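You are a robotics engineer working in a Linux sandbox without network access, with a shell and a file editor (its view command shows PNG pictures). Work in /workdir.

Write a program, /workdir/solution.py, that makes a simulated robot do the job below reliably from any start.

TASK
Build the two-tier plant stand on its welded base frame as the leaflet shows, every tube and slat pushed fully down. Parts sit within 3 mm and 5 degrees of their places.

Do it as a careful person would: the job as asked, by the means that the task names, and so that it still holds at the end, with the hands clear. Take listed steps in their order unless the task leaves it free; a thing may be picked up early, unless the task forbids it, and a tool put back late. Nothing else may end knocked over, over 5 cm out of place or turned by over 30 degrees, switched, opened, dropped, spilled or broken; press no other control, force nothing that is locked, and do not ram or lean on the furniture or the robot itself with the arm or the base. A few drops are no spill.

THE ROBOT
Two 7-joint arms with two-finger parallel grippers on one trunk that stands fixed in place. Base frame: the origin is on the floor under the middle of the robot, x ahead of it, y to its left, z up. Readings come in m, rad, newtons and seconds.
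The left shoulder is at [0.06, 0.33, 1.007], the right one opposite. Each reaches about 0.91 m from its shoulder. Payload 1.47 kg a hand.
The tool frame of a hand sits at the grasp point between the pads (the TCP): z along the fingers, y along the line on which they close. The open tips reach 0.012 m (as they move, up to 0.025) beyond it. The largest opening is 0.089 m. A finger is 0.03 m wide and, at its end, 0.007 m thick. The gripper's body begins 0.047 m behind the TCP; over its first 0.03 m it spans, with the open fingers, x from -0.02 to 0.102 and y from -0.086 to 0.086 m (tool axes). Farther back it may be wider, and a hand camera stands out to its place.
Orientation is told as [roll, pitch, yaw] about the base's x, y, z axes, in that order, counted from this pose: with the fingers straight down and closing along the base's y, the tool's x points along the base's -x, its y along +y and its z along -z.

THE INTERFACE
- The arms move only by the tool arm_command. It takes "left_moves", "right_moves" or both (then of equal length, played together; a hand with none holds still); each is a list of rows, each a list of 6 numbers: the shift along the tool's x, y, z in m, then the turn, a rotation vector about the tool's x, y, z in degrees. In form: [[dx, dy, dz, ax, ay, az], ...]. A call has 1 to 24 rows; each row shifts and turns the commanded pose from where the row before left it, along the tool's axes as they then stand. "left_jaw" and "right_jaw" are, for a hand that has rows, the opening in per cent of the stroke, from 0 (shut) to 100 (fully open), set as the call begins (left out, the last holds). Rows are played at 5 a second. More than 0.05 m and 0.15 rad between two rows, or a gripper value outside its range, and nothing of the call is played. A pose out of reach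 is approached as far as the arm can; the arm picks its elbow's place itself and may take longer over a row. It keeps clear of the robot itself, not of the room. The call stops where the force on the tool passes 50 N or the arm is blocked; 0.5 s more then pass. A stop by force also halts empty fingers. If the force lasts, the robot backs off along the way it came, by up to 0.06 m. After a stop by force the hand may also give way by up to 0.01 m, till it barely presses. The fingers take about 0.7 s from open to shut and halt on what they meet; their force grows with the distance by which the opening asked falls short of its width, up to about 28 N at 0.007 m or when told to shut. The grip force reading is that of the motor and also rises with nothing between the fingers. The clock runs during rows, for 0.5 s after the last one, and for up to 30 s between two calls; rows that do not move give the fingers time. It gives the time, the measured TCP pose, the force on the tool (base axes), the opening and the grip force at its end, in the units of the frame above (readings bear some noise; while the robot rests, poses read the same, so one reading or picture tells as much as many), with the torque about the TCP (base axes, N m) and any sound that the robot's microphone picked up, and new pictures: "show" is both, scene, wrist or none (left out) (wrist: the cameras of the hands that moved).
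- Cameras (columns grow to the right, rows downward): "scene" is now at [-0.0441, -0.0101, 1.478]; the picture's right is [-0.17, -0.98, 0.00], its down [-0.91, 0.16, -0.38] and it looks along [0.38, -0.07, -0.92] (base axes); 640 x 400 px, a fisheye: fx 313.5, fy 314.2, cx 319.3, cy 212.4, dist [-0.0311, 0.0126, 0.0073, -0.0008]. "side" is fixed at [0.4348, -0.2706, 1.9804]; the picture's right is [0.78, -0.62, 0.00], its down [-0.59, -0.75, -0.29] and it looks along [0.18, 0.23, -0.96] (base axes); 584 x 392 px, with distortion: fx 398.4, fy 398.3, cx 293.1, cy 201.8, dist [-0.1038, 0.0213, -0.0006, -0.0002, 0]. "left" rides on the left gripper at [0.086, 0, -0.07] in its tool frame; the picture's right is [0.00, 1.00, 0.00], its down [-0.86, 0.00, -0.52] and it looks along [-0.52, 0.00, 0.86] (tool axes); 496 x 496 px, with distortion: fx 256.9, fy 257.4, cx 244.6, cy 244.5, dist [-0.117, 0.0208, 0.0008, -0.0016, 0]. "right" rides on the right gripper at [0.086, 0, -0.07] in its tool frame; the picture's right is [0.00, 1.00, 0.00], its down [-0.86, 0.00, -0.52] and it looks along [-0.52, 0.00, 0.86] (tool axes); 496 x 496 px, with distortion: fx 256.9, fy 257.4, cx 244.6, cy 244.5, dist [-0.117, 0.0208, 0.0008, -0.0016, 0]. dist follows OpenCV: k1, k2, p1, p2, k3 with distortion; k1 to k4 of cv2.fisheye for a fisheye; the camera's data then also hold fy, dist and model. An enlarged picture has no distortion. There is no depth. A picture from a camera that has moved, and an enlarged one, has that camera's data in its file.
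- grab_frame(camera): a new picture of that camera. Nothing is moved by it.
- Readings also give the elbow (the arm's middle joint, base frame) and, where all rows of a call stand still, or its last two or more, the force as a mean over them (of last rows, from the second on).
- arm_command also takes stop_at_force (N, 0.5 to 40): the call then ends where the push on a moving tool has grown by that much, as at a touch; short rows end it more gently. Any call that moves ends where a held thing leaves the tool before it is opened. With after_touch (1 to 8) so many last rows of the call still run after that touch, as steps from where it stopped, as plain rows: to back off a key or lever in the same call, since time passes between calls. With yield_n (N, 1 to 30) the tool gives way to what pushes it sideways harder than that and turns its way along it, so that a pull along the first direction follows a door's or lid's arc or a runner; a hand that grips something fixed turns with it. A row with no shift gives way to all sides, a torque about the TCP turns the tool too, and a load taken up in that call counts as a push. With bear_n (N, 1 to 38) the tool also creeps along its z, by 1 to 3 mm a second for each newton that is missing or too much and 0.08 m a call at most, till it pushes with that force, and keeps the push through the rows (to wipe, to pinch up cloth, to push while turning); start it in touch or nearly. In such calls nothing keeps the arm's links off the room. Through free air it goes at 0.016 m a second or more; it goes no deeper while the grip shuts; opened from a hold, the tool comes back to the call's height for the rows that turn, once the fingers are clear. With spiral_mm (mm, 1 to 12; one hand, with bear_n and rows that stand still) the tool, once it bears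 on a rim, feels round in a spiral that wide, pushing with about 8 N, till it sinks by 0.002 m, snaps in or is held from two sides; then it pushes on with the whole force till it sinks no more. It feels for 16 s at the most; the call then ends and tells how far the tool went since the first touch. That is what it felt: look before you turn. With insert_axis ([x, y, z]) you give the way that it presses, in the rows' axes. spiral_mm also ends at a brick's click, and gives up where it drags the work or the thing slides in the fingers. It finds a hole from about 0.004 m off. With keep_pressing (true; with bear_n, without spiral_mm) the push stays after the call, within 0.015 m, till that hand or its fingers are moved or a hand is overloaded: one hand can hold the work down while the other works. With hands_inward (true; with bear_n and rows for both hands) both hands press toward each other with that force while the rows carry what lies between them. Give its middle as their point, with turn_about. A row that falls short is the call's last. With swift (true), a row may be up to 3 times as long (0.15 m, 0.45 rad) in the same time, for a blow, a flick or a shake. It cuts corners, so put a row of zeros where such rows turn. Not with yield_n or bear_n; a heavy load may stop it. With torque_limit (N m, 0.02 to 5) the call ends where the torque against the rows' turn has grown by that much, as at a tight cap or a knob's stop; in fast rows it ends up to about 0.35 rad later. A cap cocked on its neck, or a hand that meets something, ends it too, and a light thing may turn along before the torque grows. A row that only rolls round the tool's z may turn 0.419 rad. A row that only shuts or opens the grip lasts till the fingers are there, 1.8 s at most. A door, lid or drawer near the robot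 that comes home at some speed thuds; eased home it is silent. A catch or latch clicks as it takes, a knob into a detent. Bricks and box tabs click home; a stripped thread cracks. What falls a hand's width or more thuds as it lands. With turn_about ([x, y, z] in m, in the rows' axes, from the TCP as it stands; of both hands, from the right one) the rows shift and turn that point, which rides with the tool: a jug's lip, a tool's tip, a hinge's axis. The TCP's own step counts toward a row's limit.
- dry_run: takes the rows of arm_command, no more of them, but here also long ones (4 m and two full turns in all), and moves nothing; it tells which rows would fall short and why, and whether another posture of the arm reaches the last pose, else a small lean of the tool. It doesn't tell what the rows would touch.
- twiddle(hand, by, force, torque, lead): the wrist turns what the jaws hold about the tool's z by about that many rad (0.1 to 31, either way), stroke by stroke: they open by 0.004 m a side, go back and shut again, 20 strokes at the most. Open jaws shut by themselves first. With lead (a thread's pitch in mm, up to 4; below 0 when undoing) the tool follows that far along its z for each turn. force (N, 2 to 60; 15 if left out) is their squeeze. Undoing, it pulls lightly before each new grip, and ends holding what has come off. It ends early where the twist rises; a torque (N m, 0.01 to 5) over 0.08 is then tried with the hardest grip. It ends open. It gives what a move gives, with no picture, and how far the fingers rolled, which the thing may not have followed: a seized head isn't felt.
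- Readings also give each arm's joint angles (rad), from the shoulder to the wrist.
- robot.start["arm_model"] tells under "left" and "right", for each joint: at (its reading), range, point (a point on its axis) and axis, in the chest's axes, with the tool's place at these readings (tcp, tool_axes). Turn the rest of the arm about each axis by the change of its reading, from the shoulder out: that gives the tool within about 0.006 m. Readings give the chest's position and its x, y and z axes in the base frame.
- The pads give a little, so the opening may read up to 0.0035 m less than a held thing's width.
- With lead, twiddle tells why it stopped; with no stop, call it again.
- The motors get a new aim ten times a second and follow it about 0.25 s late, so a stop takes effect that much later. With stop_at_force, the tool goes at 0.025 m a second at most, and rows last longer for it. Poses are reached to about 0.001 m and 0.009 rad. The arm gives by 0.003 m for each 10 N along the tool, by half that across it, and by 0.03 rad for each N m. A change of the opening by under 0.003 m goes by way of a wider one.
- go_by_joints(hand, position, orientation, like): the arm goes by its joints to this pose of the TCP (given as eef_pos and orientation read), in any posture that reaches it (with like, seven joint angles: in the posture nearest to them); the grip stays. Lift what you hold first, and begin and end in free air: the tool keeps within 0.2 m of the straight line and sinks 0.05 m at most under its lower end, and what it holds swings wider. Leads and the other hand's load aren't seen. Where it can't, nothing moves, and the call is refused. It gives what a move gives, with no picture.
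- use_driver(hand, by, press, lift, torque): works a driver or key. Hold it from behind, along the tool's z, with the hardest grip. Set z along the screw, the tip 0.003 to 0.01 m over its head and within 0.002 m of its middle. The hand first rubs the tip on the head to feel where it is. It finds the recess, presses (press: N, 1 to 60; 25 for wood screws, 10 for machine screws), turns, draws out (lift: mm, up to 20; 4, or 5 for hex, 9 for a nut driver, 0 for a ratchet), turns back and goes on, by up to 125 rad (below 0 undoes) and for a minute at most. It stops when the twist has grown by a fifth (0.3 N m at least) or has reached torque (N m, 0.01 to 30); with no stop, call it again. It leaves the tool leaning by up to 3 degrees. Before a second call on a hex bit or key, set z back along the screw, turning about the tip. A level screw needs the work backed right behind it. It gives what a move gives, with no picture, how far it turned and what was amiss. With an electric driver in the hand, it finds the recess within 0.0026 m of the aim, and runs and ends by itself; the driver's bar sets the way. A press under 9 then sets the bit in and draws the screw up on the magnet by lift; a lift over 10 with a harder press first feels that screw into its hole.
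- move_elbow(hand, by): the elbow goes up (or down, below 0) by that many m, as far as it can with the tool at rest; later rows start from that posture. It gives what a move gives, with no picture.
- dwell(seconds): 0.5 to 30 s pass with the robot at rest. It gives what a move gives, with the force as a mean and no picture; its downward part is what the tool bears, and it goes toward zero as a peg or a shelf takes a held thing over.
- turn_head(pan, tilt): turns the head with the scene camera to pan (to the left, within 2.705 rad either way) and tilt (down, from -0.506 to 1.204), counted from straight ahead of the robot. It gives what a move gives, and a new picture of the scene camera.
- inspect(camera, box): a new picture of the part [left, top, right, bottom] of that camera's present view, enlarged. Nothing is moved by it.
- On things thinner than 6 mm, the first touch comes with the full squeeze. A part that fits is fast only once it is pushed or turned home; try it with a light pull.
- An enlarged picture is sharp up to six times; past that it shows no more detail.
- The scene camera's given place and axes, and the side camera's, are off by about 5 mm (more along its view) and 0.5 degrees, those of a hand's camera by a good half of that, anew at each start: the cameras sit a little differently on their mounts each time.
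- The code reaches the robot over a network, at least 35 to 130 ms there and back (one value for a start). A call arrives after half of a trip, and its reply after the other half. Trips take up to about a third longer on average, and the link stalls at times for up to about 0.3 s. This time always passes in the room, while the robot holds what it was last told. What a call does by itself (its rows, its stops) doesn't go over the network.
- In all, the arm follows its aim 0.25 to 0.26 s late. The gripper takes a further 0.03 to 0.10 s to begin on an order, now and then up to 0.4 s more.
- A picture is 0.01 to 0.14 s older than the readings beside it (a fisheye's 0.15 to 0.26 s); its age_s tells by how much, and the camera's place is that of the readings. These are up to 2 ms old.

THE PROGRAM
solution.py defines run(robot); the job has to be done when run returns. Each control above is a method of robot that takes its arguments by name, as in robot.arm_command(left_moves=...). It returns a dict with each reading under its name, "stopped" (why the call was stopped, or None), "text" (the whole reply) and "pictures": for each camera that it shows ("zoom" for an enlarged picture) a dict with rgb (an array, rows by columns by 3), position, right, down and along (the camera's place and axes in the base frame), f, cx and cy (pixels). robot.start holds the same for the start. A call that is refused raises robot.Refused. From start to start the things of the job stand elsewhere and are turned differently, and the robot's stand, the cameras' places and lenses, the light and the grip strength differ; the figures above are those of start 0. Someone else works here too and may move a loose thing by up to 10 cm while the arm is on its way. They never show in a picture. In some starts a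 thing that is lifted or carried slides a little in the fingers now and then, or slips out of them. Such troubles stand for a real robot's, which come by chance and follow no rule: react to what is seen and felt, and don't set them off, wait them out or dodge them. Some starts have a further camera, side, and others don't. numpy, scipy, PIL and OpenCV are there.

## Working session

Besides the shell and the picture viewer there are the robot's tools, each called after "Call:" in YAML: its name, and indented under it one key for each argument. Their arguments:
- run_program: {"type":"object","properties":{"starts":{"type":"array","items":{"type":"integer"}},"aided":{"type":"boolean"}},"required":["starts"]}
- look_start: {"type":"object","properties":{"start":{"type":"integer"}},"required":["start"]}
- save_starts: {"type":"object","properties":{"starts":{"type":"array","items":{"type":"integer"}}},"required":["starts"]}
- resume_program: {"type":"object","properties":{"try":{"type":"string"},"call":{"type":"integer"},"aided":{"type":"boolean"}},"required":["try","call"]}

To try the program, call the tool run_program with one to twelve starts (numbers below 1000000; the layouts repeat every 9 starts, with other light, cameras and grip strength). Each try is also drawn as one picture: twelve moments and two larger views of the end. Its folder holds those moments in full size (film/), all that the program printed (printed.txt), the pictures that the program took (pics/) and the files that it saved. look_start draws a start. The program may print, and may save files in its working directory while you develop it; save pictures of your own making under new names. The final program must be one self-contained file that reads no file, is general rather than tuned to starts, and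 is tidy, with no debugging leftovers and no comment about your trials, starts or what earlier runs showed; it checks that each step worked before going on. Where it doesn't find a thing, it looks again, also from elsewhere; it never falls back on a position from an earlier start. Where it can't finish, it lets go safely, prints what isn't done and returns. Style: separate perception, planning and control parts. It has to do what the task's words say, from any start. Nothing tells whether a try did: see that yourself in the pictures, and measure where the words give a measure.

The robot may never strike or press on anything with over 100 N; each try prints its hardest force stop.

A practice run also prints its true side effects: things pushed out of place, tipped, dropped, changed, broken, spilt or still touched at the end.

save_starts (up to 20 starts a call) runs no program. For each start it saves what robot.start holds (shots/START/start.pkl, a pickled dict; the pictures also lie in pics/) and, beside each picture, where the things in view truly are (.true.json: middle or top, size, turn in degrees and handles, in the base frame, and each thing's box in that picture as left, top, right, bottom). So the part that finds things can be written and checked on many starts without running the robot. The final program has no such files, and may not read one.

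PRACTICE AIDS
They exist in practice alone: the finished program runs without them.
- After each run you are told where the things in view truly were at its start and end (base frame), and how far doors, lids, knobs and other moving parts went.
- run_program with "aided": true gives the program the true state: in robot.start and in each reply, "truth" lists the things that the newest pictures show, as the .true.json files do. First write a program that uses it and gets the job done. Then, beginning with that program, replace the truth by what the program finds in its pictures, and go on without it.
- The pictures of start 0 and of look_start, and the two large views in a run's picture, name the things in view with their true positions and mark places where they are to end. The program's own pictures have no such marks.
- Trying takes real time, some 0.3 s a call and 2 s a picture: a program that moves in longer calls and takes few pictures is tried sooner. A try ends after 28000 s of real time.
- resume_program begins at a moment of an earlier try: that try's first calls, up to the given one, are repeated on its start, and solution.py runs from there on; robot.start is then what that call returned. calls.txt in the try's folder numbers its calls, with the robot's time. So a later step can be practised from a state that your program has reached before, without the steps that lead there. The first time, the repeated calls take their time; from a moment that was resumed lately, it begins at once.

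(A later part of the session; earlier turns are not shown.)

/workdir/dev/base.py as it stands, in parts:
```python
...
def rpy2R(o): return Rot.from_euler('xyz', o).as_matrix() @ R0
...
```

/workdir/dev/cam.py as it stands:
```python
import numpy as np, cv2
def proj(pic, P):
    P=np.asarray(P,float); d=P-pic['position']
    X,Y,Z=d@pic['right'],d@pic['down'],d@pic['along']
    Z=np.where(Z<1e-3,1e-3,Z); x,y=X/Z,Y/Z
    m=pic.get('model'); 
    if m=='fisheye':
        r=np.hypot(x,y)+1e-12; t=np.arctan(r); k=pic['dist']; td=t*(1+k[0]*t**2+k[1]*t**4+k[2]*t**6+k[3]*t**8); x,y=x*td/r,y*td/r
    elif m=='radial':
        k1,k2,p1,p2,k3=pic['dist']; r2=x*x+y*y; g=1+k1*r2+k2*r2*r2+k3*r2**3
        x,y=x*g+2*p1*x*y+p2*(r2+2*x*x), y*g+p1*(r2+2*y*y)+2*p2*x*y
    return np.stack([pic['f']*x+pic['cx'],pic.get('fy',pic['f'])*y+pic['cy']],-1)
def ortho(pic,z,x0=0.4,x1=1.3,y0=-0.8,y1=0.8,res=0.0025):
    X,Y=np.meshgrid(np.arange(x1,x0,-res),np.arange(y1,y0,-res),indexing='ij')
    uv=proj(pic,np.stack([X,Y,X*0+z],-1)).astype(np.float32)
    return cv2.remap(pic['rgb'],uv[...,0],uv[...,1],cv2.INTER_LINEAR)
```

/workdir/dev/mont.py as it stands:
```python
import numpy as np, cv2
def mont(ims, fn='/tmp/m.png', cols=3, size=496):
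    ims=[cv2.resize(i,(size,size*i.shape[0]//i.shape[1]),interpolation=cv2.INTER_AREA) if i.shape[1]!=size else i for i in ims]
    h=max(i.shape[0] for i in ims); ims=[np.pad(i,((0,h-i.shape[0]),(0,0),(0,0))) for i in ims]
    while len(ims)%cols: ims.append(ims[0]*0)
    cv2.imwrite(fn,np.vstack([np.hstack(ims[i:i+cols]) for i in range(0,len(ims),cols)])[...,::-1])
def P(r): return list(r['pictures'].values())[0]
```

View /tmp/m.png

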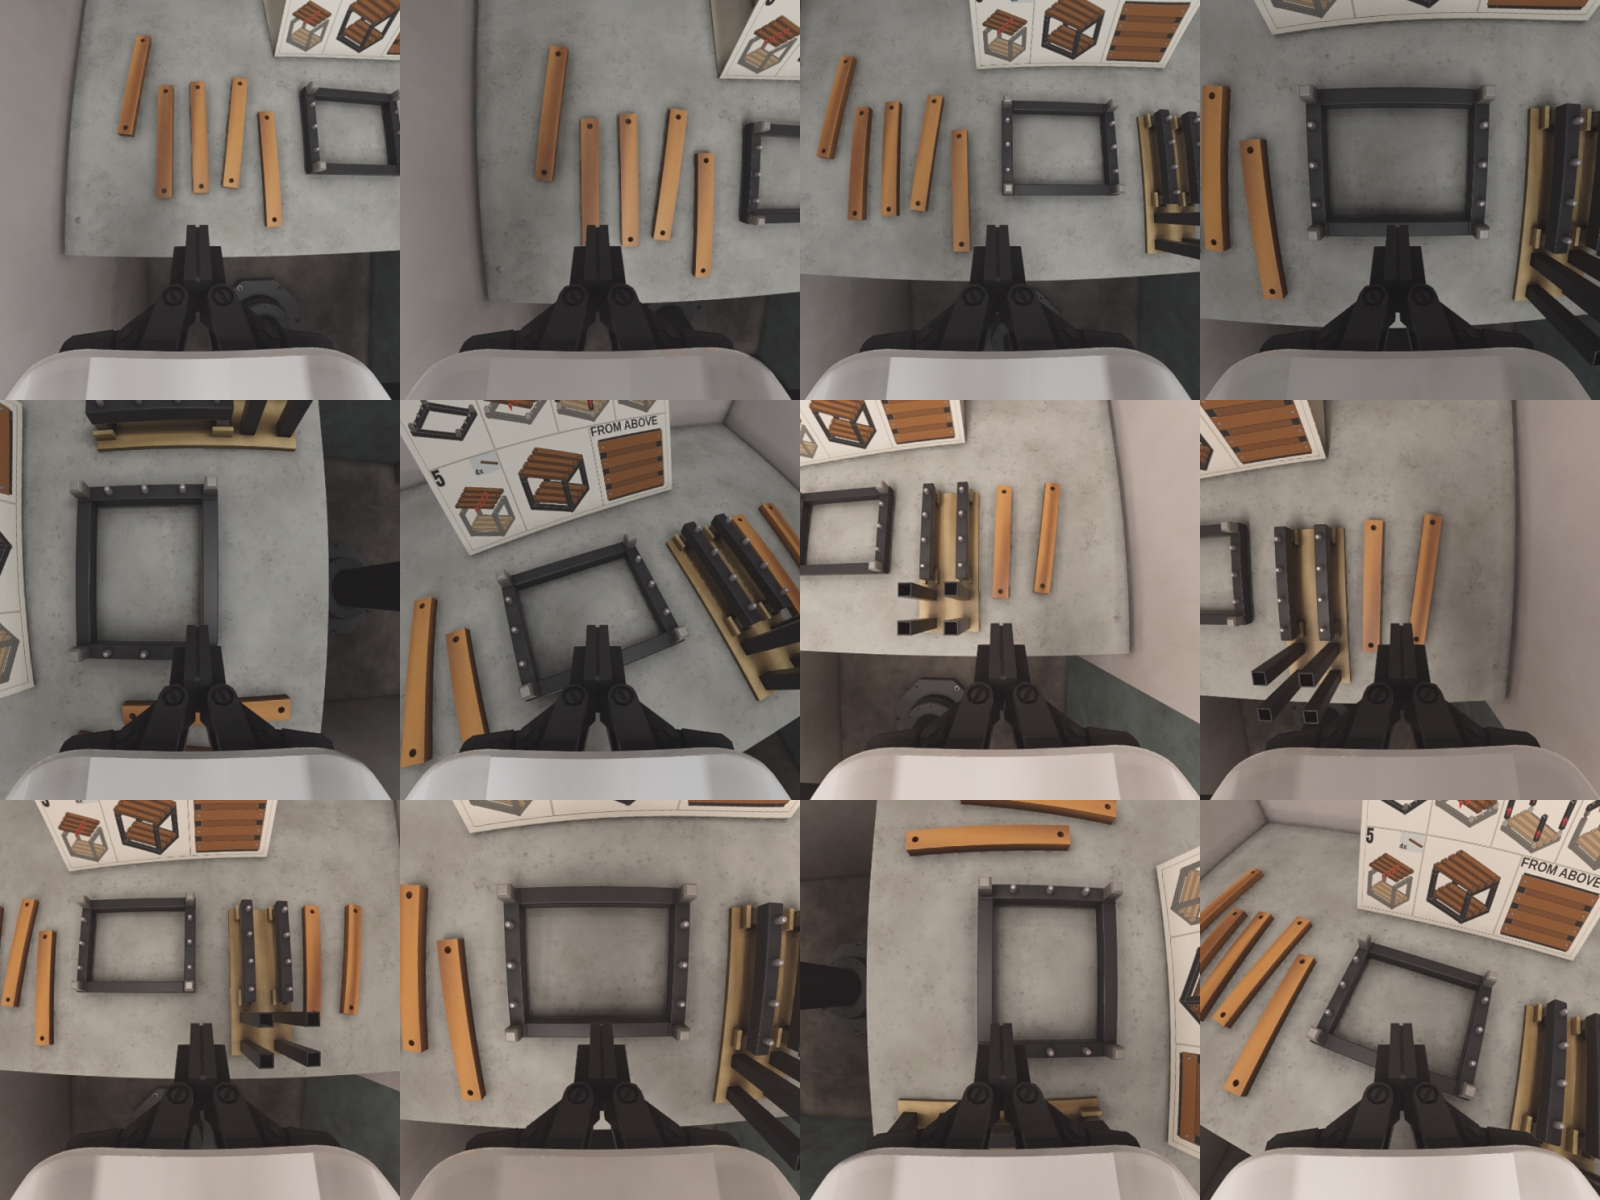

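View /tmp/m2.png

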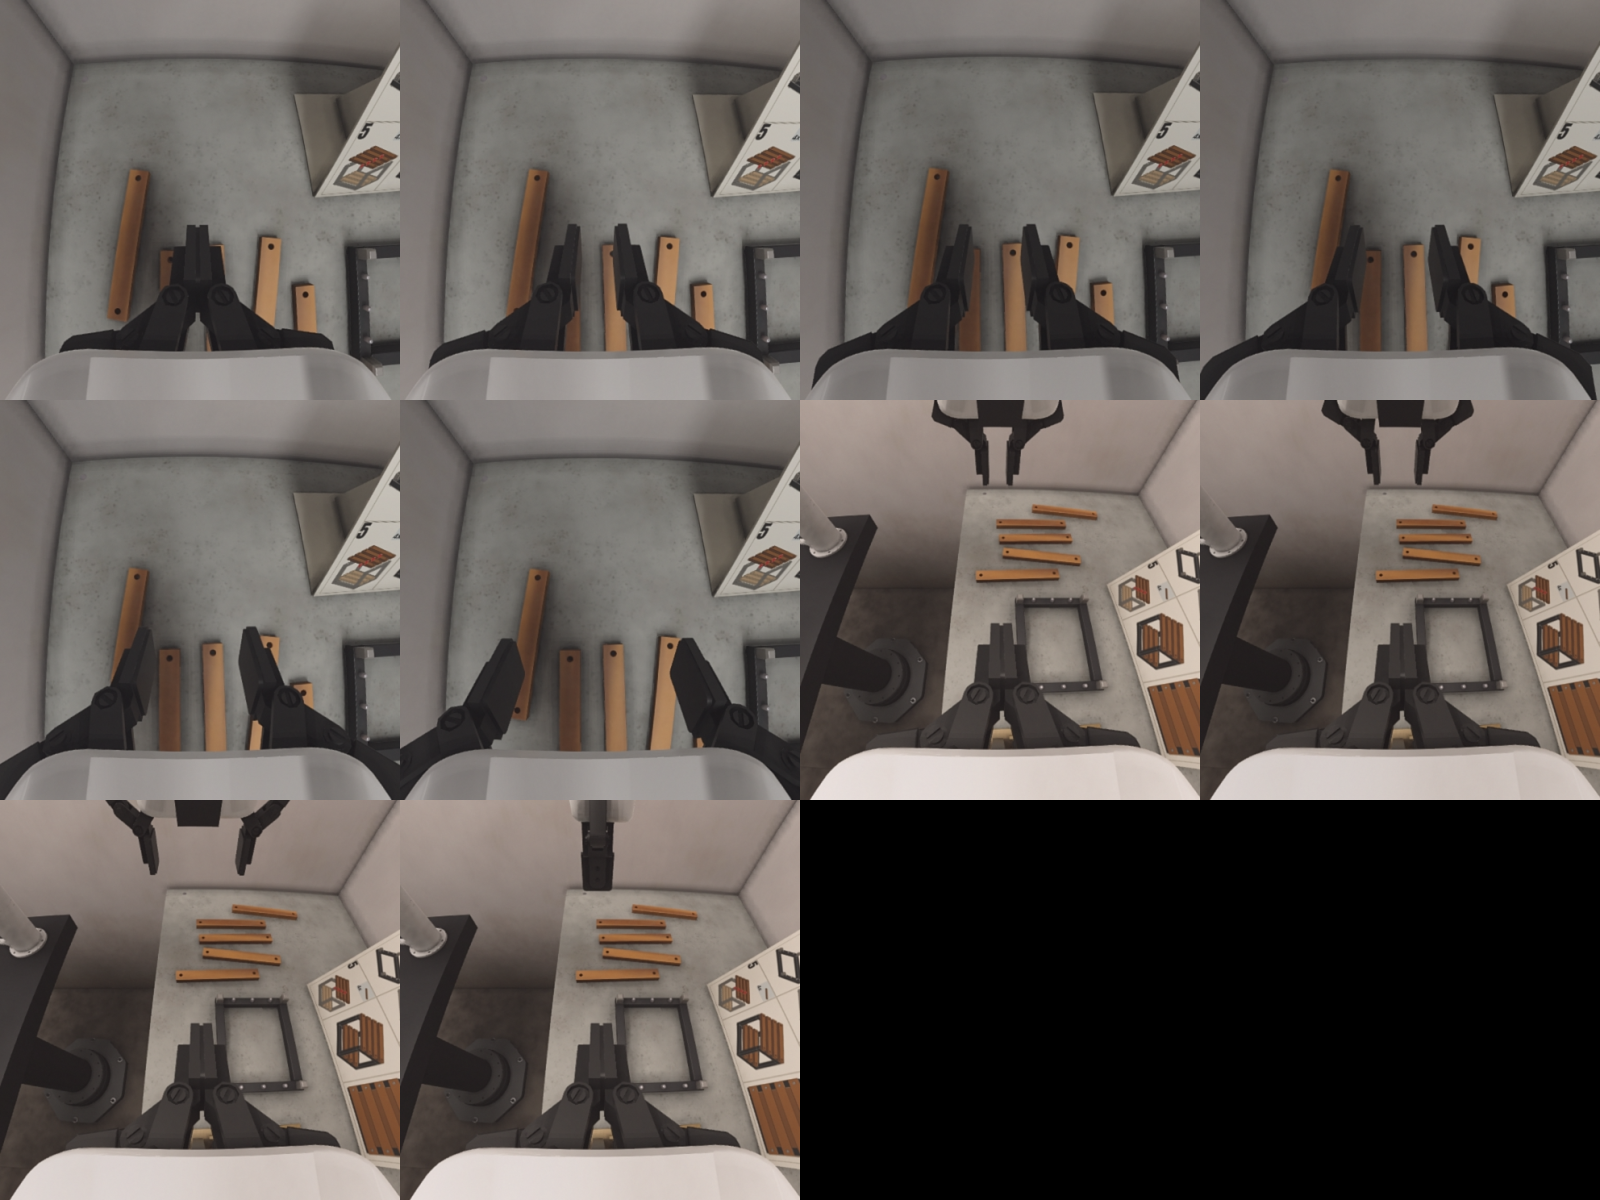

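```bash
cd /workdir && cat > /tmp/a.py <<'E'
import sys; sys.path.insert(0,'dev')
from mont import *; import pickle
ims=[]
for s in (1,3,4,5,6,7,8):
    d=pickle.load(open(f'runs/006_start{s}/explore.pkl','rb'))
    ims+=[P(d[k])['rgb'] for k in ('l0','r0','r2')]
mont(ims,'/tmp/m.png',cols=6,size=300)
d=pickle.load(open('runs/005_start2/explore.pkl','rb'))
print(d.keys())
mont([P(d[k])['rgb'] for k in 'slat0_pre slat0_hover tube0_pre tube0_hover tube2_hover tube3_after rail0_pre rail0_hover rail1_hover slatT0_hover slatT2_hover slatT3_after'.split()],'/tmp/m2.png',cols=4,size=440)
E
python /tmp/a.py
```

```text
dict_keys(['slat46_pre', 'slat46_hover', 'slat46_in', 'slat46_after', 'slat0_pre', 'slat0_hover', 'slat0_in', 'slat0_after', 'slat-46_pre', 'slat-46_hover', 'slat-46_in', 'slat-46_after', 'tube0_pre', 'tube0_hover', 'tube0_in', 'tube0_after', 'tube1_pre', 'tube1_hover', 'tube1_in', 'tube1_after', 'tube2_pre', 'tube2_hover', 'tube2_in', 'tube2_after', 'tube3_pre', 'tube3_hover', 'tube3_in', 'tube3_after', 'rail0_pre', 'rail0_hover', 'rail0_in', 'rail0_after', 'rail1_pre', 'rail1_hover', 'rail1_in', 'rail1_after', 'slatT0_pre', 'slatT0_hover', 'slatT0_in', 'slatT0_after', 'slatT1_pre', 'slatT1_hover', 'slatT1_in', 'slatT1_after', 'slatT2_pre', 'slatT2_hover', 'slatT2_in', 'slatT2_after', 'slatT3_pre', 'slatT3_hover', 'slatT3_in', 'slatT3_after'])
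```

View /tmp/m.png

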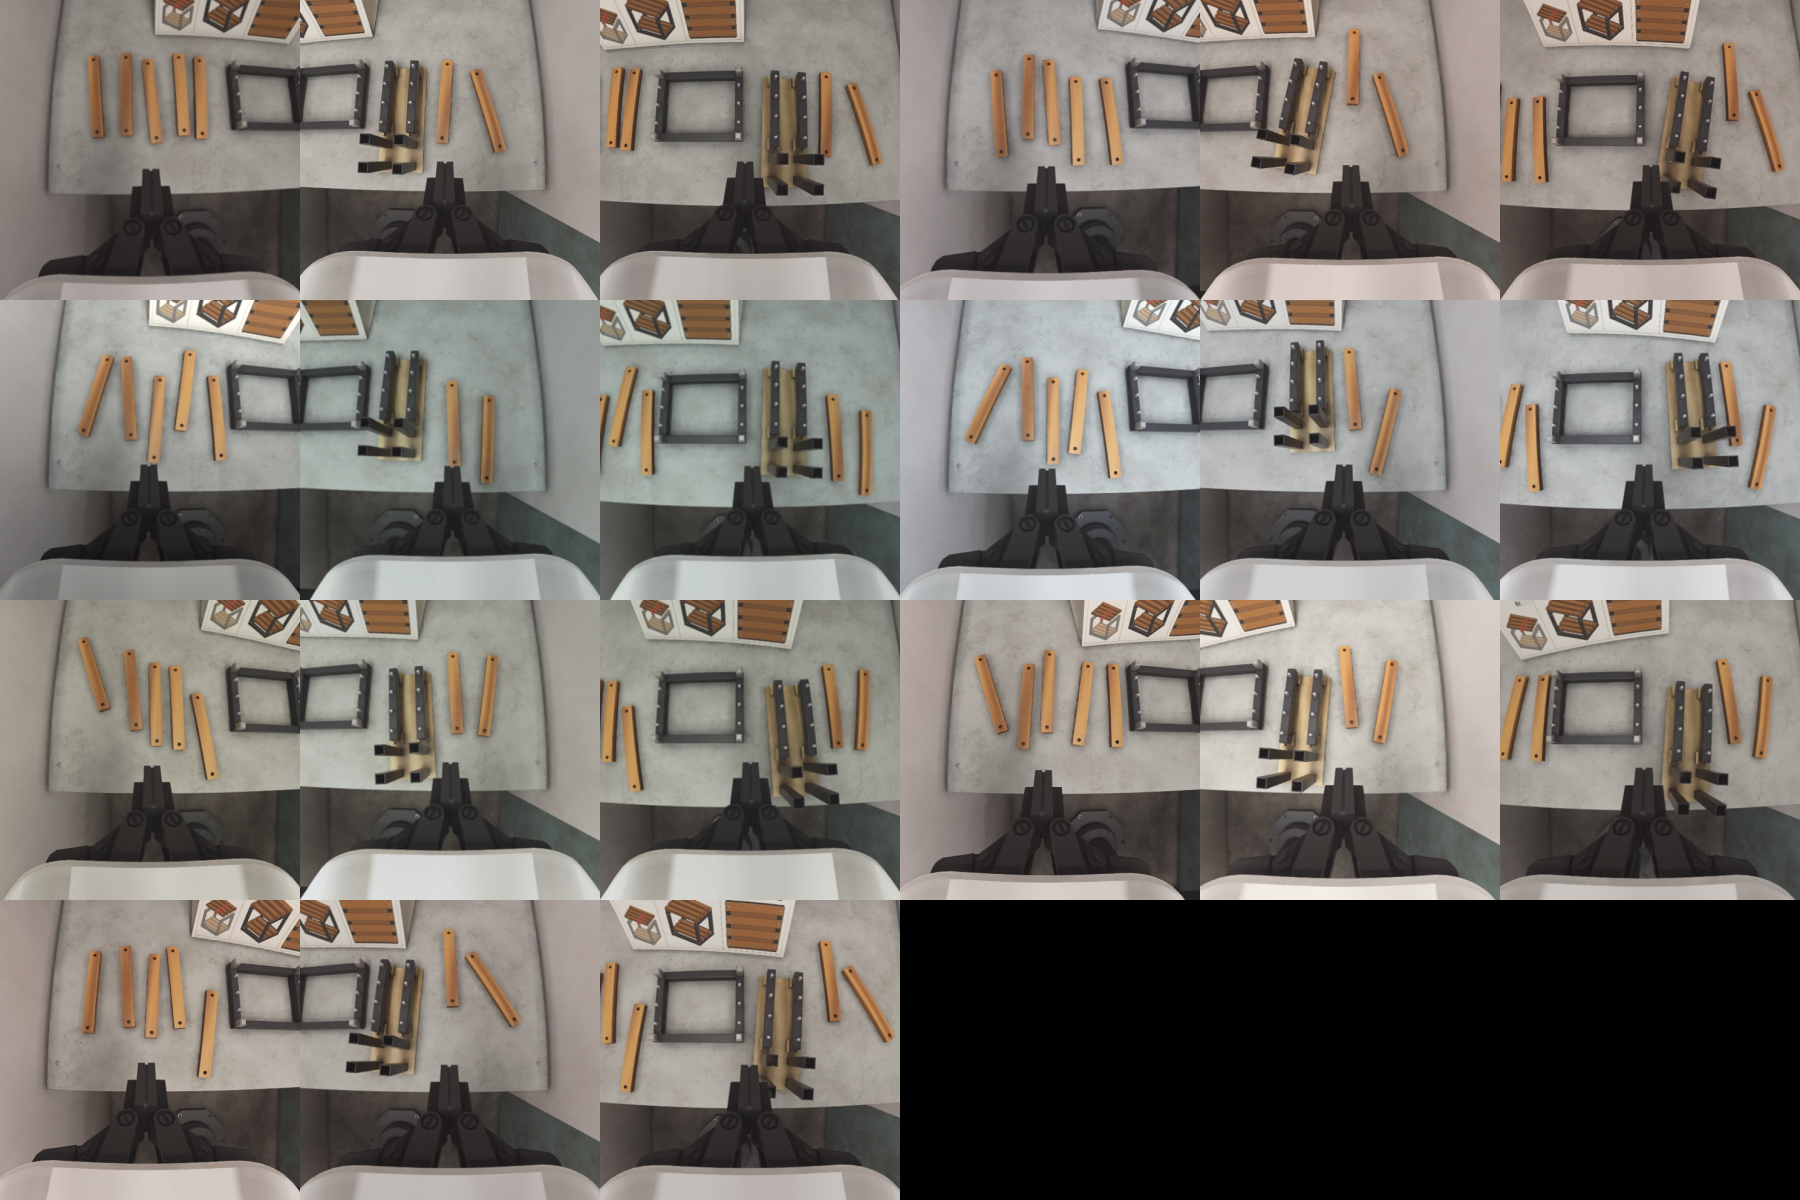

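View /tmp/m2.png

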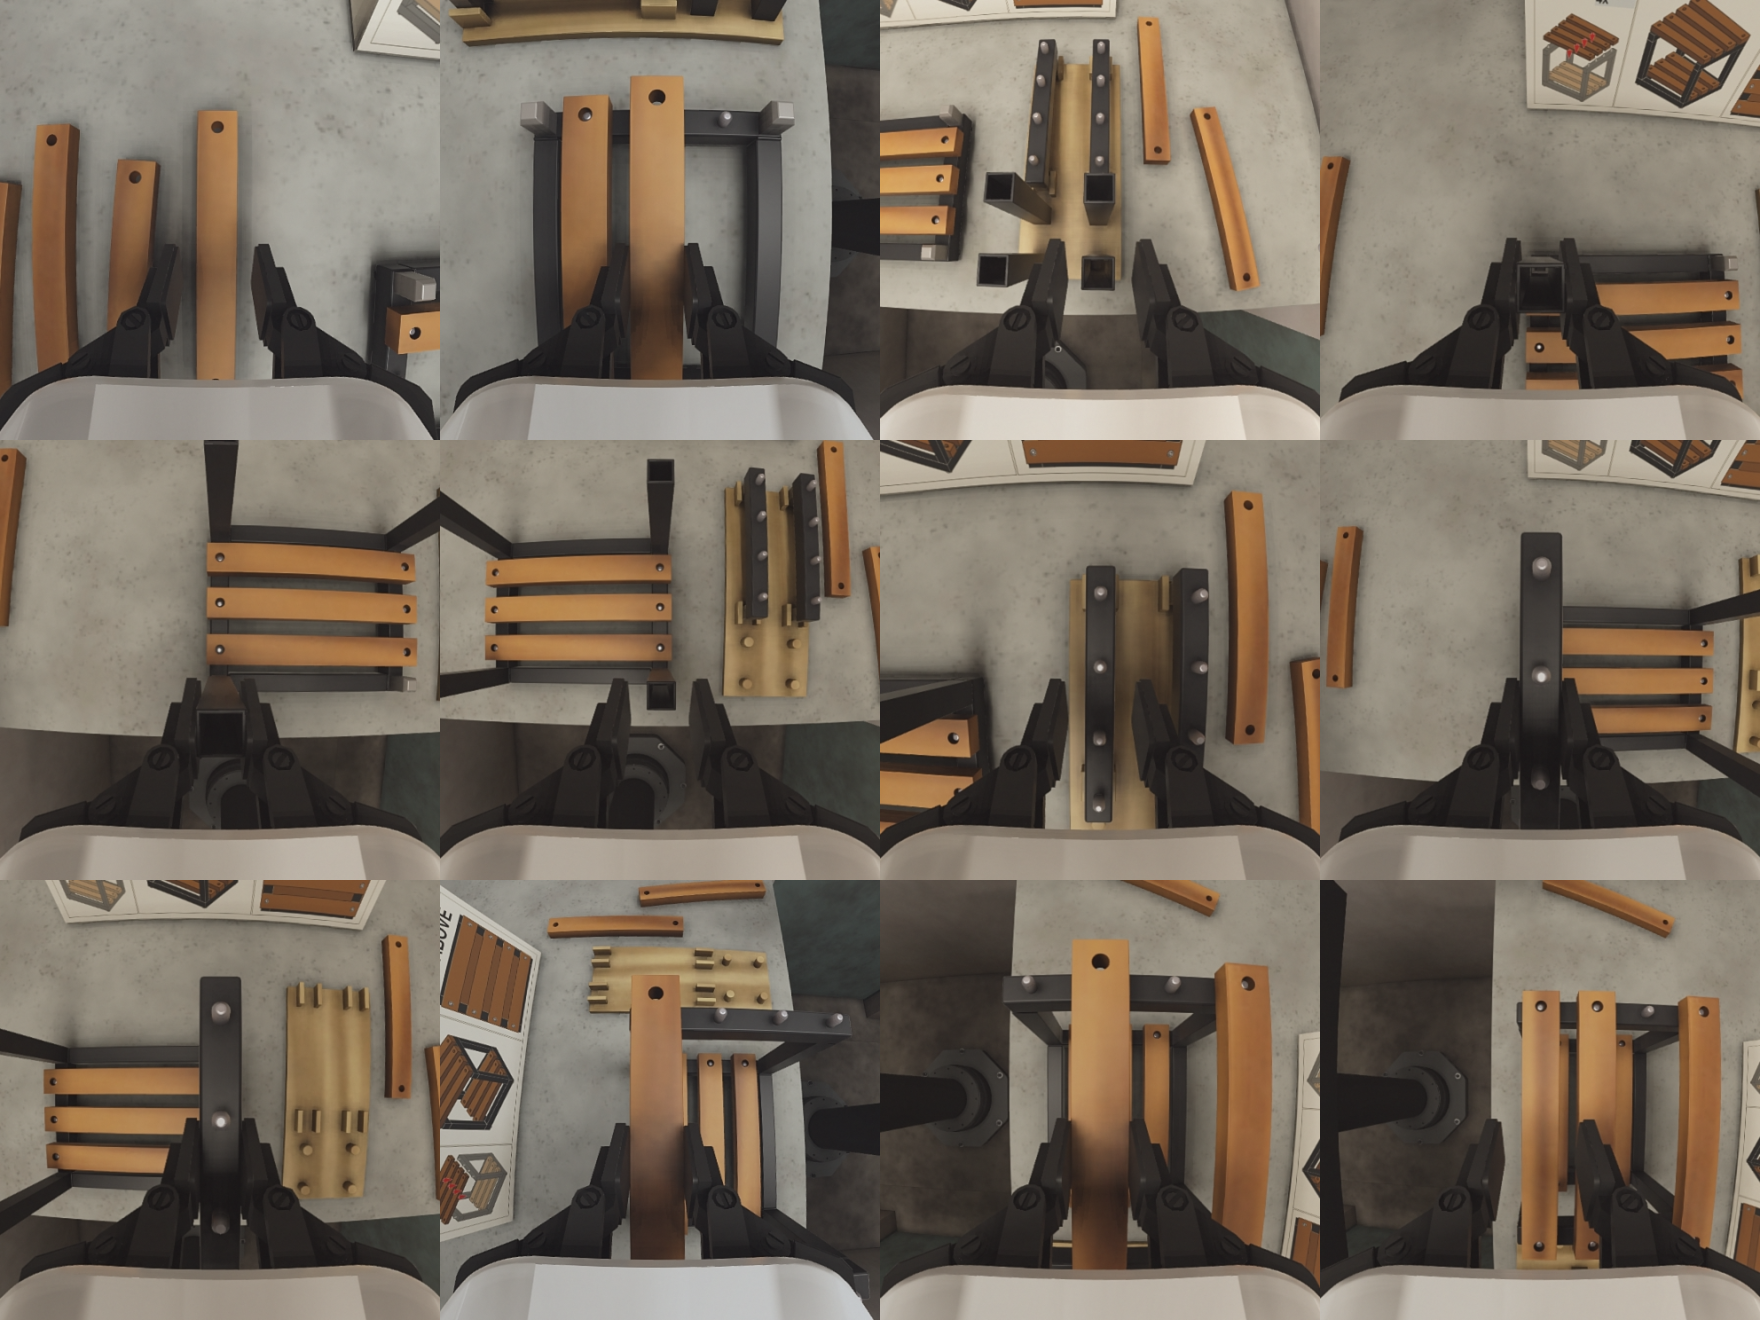

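```bash
cd /workdir && ls runs/005_start2 runs/005_start2/film | head -40; python -c "
from PIL import Image
import glob
for f in glob.glob('runs/005_start2/*.png')+glob.glob('runs/005_start2/*.jpg'): print(f, Image.open(f).size)"
```

```text
runs/005_start2:
calls.txt
explore.pkl
film
film.png
pics
printed.txt
solution.py

runs/005_start2/film:
00_0s.png
01_24s.png
02_51s.png
03_78s.png
04_105s.png
05_133s.png
06_158s.png
07_198s.png
08_249s.png
09_310s.png
10_383s.png
11_464s.png
runs/005_start2/film.png (1280, 1000)
```

View /workdir/runs/005_start2/film.png

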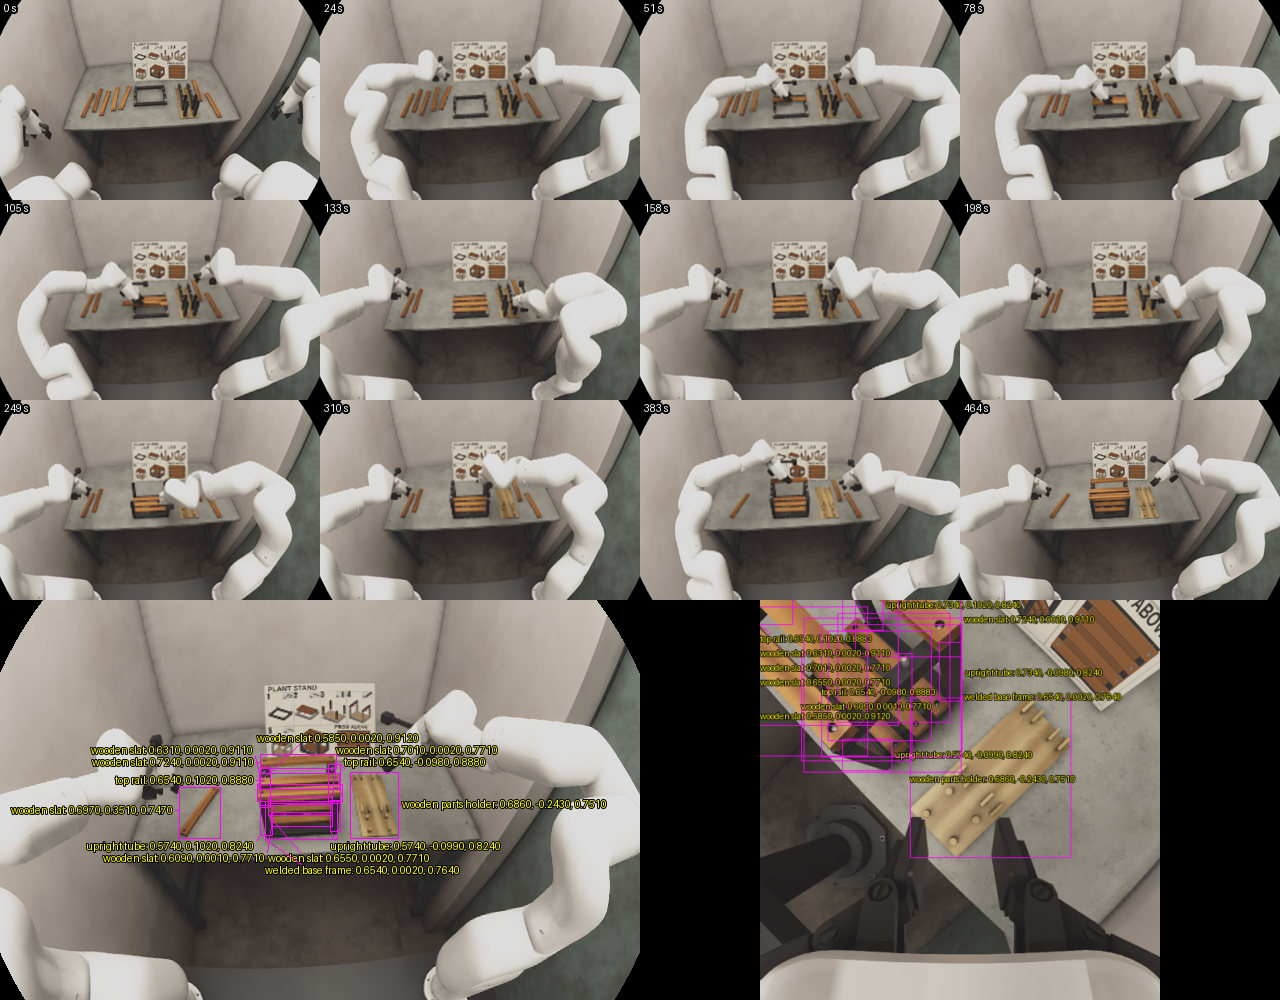

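```bash
cd /workdir && grep -n -i "left the tool" -B3 -A3 runs/005_start2/printed.txt | cut -c1-300; sed -n 1,12p runs/005_start2/calls.txt | cut -c1-250; python - <<'E'
import pickle
d=pickle.load(open('runs/006_start0/explore.pkl','rb'))
s=d['start']; print(s.keys()); print(s['arm_model']); print(d['l0'].keys()); print(d['l0']['text'][:1500]); print({k:v for k,v in d['l0']['pictures']['left'].items() if k!='rgb'})
E
```

```text
249-left to [0.7025 0.4467 0.7905] [0.    0.524 3.002] -> [0.703  0.4471 0.7907] [0.0, 0.523, 3.002] None [-1.5, 0.0, -0.3] [-0.367, 0.641, 0.215, 1.901, 0.422, 0.129, -0.773] [0.2674, 0.3972, 1.2086] 369.7
250-GRIP slatT1 [ 0.8  0.3 -0.9] 0.03 [-1.5, 0.0, -0.3]
251-left to [0.702  0.4467 1.004 ] [0.    0.524 3.002] -> [0.7012 0.4479 1.0045] [0.0, 0.523, 3.002] None [0.4, 0.2, -0.4] [-0.286, 0.274, 0.073, 1.777, 0.274, 0.614, -0.546] [0.1871, 0.3614, 1.275] 372.1
252:left to [0.677  0.0563 1.004 ] [0.    0.524 1.571] -> [0.6873 0.2456 1.0039] [0.004, 0.532, 2.276] stopped in row 9 (left hand): the held thing left the tool; the commanded pose is now the measured one [-0.4, -2.6, 0.3] [-0.244, 0.295, 0.309, 1.726, 0.419, 0.808, -1.073] [0.1918, 0.3459, 1.2736]
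253-left to [0.677  0.0063 0.9763] [0.    0.524 1.571] -> [0.6794 0.0122 0.9756] [0.002, 0.52, 1.581] None [-0.4, -0.4, 0.7] [0.045, 0.71, 0.456, 1.196, 0.213, 1.096, -1.269] [0.2856, 0.2955, 1.1963] 377.6
254-left to [0.677  0.0063 0.9523] [0.    0.524 1.571] -> [0.6772 0.0063 0.954 ] [-0.002, 0.522, 1.566] None [0.2, -0.8, 0.0] [0.049, 0.726, 0.459, 1.234, 0.213, 1.045, -1.292] [0.2875, 0.2962, 1.1952] 379.1
255-left to [0.677  0.0063 0.9523] [0.    0.524 1.571] -> [0.6764 0.0065 0.9513] [-0.002, 0.52, 1.566] None [0.4, 0.1, -0.5] [0.047, 0.723, 0.461, 1.246, 0.215, 1.037, -1.295] [0.2882, 0.2944, 1.1953] 380.0
1 3.5 s go_by_joints
2 6.8 s go_by_joints
3 9.3 s go_by_joints
4 10.3 s arm_command
5 12.4 s arm_command
6 13.7 s arm_command
7 17.0 s arm_command
8 18.3 s arm_command
9 19.6 s arm_command
10 21.8 s arm_command
11 21.9 s grab_frame
12 24.3 s go_by_joints
dict_keys(['stopped', 'text', 'time', 'left_eef_pos', 'left_orientation', 'left_force', 'left_moment', 'left_grip_width', 'left_finger_force', 'left_joint angles', 'left_elbow', 'right_eef_pos', 'right_orientation', 'right_force', 'right_moment', 'right_grip_width', 'right_finger_force', 'right_joint angles', 'right_elbow', 'chest position', 'chest axes', 'head pan, tilt', 'truth', 'pictures', 'arm_model'])
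{'left': {'at': [0.47264, -0.07906, 0.04852, 2.04727, 0.00401, 1.17321, -2.62253], 'range': [[-3.05433, 3.05433], [-2.02458, 2.05949], [-3.05433, 3.05433], [-0.05236, 3.15905], [-3.05433, 3.05433], [-1.65806, 3.10669], [-3.05433, 3.05433]], 'point': [[0.06, 0.33, 0.0], [0.06, 0.33, 0.0], [0.0394, 0.3405, 0.2921], [0.0848, 0.3145, 0.2962], [0.3848, 0.1425, 0.235], [0.3848, 0.1425, 0.235], [0.4508, 0.1048, 0.138]], 'axis': [[0.0, 0.0, -1.0], [0.4552, 0.8904, 0.0], [0.0703, -0.0359, -0.9969], [0.4978, 0.8673, 0.0038], [-0.8003, 0.4577, 0.3872], [0.4965, 0.8681, 0.0001], [0.0, 0.0, 1.0]], 'slides': [False, False, False, False, False, False, False], 'tcp': [0.4508, 0.1048, -0.0118], 'tool_axes': [[-1.0, 0.0004, 0.0], [0.0004, 1.0, 0.0], [0.0, 0.0, -1.0]]}, 'right': {'at': [-0.99519, -0.64455, 0.13491, 2.50996, 0.08465, 1.27287, 2.22966], 'range': [[-3.05433, 3.05433], [-2.02458, 2.05949], [-3.05433, 3.05433], [-0.05236, 3.15905], [-3.05433, 3.05433], [-1.65806, 3.10669], [-3.05433, 3.05433]], 'point': [[0.06, -0.33, 0.0], [0.06, -0.33, 0.0], [-0.0358, -0.1823, 0.2342], [-0.0073, -0.2134, 0.2655], [0.2122, -0.4862, 0.2387], [0.2122, -0.4862, 0.2387], [0.2588, -0.5463, 0.1417]], 'axis': [[0.0, 0.0, 1.0], [0.8389, 0.5443, 0.0], [-0.327, 0.504, 0.7994], [0.7727, 0.6297, -0.0809], [0.5852, -0.7559, -0.2936], [0.7907, 0.6122, 0.0], [0.0, 0.0001, -1.0]], 'slides': [False, False, False, False, False, False, False], 'tcp': [0.2588, -0.5462, -0.0081], 'tool_axes': [[-1.0, 0.0, 0.0], [0.0, 1.0, 0.0001], [0.0, 0.0001, -1.0]]}}
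dict_keys(['stopped', 'text', 'time', 'left_eef_pos', 'left_orientation', 'left_force', 'left_mean force', 'left_moment', 'left_grip_width', 'left_finger_force', 'left_joint angles', 'left_elbow', 'right_eef_pos', 'right_orientation', 'right_force', 'right_mean force', 'right_moment', 'right_grip_width', 'right_finger_force', 'right_joint angles', 'right_elbow', "left joints allow a turn about the tool's z of", 'chest position', 'chest axes', 'head pan, tilt', 'truth', 'pictures'])
time: 9.0
left_eef_pos: [0.56, 0.3291, 1.0288]
left_orientation: [-0.002, 0.609, 3.14]
left_force: [0.5, 0.0, -0.2]
left_mean force: [-0.18, -0.04, 0.06]
left_moment: [-0.01, 0.02, 0.0]
left_grip_width: 0.0
left_finger_force: 22.4
left_joint angles: [-0.014, -0.297, 0.017, 2.423, 0.005, 0.405, -0.002]
left_elbow: [0.0264, 0.333, 1.3028]
right_eef_pos: [0.5603, -0.3298, 1.0504]
right_orientation: [0.002, 0.609, -3.14]
right_force: [-0.2, -0.4, 0.5]
right_mean force: [0.1, 0.11, -0.08]
right_moment: [0.02, 0.0, 0.0]
right_grip_width: 0.089
right_finger_force: 0.0
right_joint angles: [-0.012, -0.319, 0.01, 2.379, 0.007, 0.473, -0.007]
right_elbow: [0.0197, -0.3272, 1.299]
left joints allow a turn about the tool's z of: [3.84, -3.84]
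chest position: [0.0001, -0.0002, 1.0069]
chest axes: [[1.0, 0.0, 0.0], [0.0, 1.0, 0.0], [0.0, 0.0, 1.0]]
head pan, tilt: [-0.173, 1.18]
{'position': array([0.59  , 0.3285, 1.1356]), 'right': array([ 1.0e-04, -1.0e+00, -1.3e-03]), 'down': array([-9.978e-01, -1.000e-04, -6.570e-02]), 'along': array([ 0.0657,  0.0014, -0.9978]), 'f': 256.9, 'cx': 244.6, 'cy': 244.5, 'fy': 257.4, 'dist': array([-0.117 ,  0.0208,  0.0008, -0.0016,  0.    ]), 'model': 'radial', 'age_s': 0.11}
```

```bash
cd /workdir && cat > /tmp/a.py <<'E'
import sys; sys.path.insert(0,'dev')
from mont import *; import pickle
from cam import proj
from base import rpy2R
d=pickle.load(open('runs/006_start0/explore.pkl','rb'))
ims=[]
for k,ax in (('gfront22',1),('gfront45',1),('gfront100',1),('gside',0)):
    r=d[k]; pic=P(r); R=rpy2R(r['left_orientation']); p=np.array(r['left_eef_pos'])
    eye=R.T@(pic['position']-p); print(k,eye,r['left_grip_width'])
    res=0.0004
    Z,Y=np.meshgrid(np.arange(-0.13,0.04,res),np.arange(-0.11,0.11,res),indexing='ij')
    Q=np.zeros(Z.shape+(3,)); Q[...,2]=Z; Q[...,ax]=Y; Q[...,1-ax]=np.sign(eye[1-ax])*(0.008 if ax==1 else 0.03)
    uv=proj(pic,Q@R.T+p).astype(np.float32); im=cv2.remap(pic['rgb'],uv[...,0],uv[...,1],cv2.INTER_CUBIC)
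    im=(255*(im/255.)**0.6).astype(np.uint8)
    for z in np.arange(-0.12,0.04,0.02): cv2.line(im,(0,int((z+.13)/res)),(549,int((z+.13)/res)),(255,0,0) if abs(z)<1e-6 else (0,160,0),1)
    for y in np.arange(-0.1,0.11,0.02): cv2.line(im,(int((y+.11)/res),0),(int((y+.11)/res),500),(255,0,0) if abs(y)<1e-6 else (0,160,0),1)
    ims.append(im)
mont(ims,'/tmp/m.png',cols=2,size=ims[0].shape[1])
E
python /tmp/a.py
```

```text
gfront22 [ 0.23637784 -0.00034201 -0.11247298] 0.0198
gfront45 [ 0.23637784 -0.00034201 -0.11247298] 0.0394
gfront100 [ 0.23688483 -0.00180165 -0.11204077] 0.0892
gside [ 0.00155466  0.236719   -0.11053011] 0.0396
```

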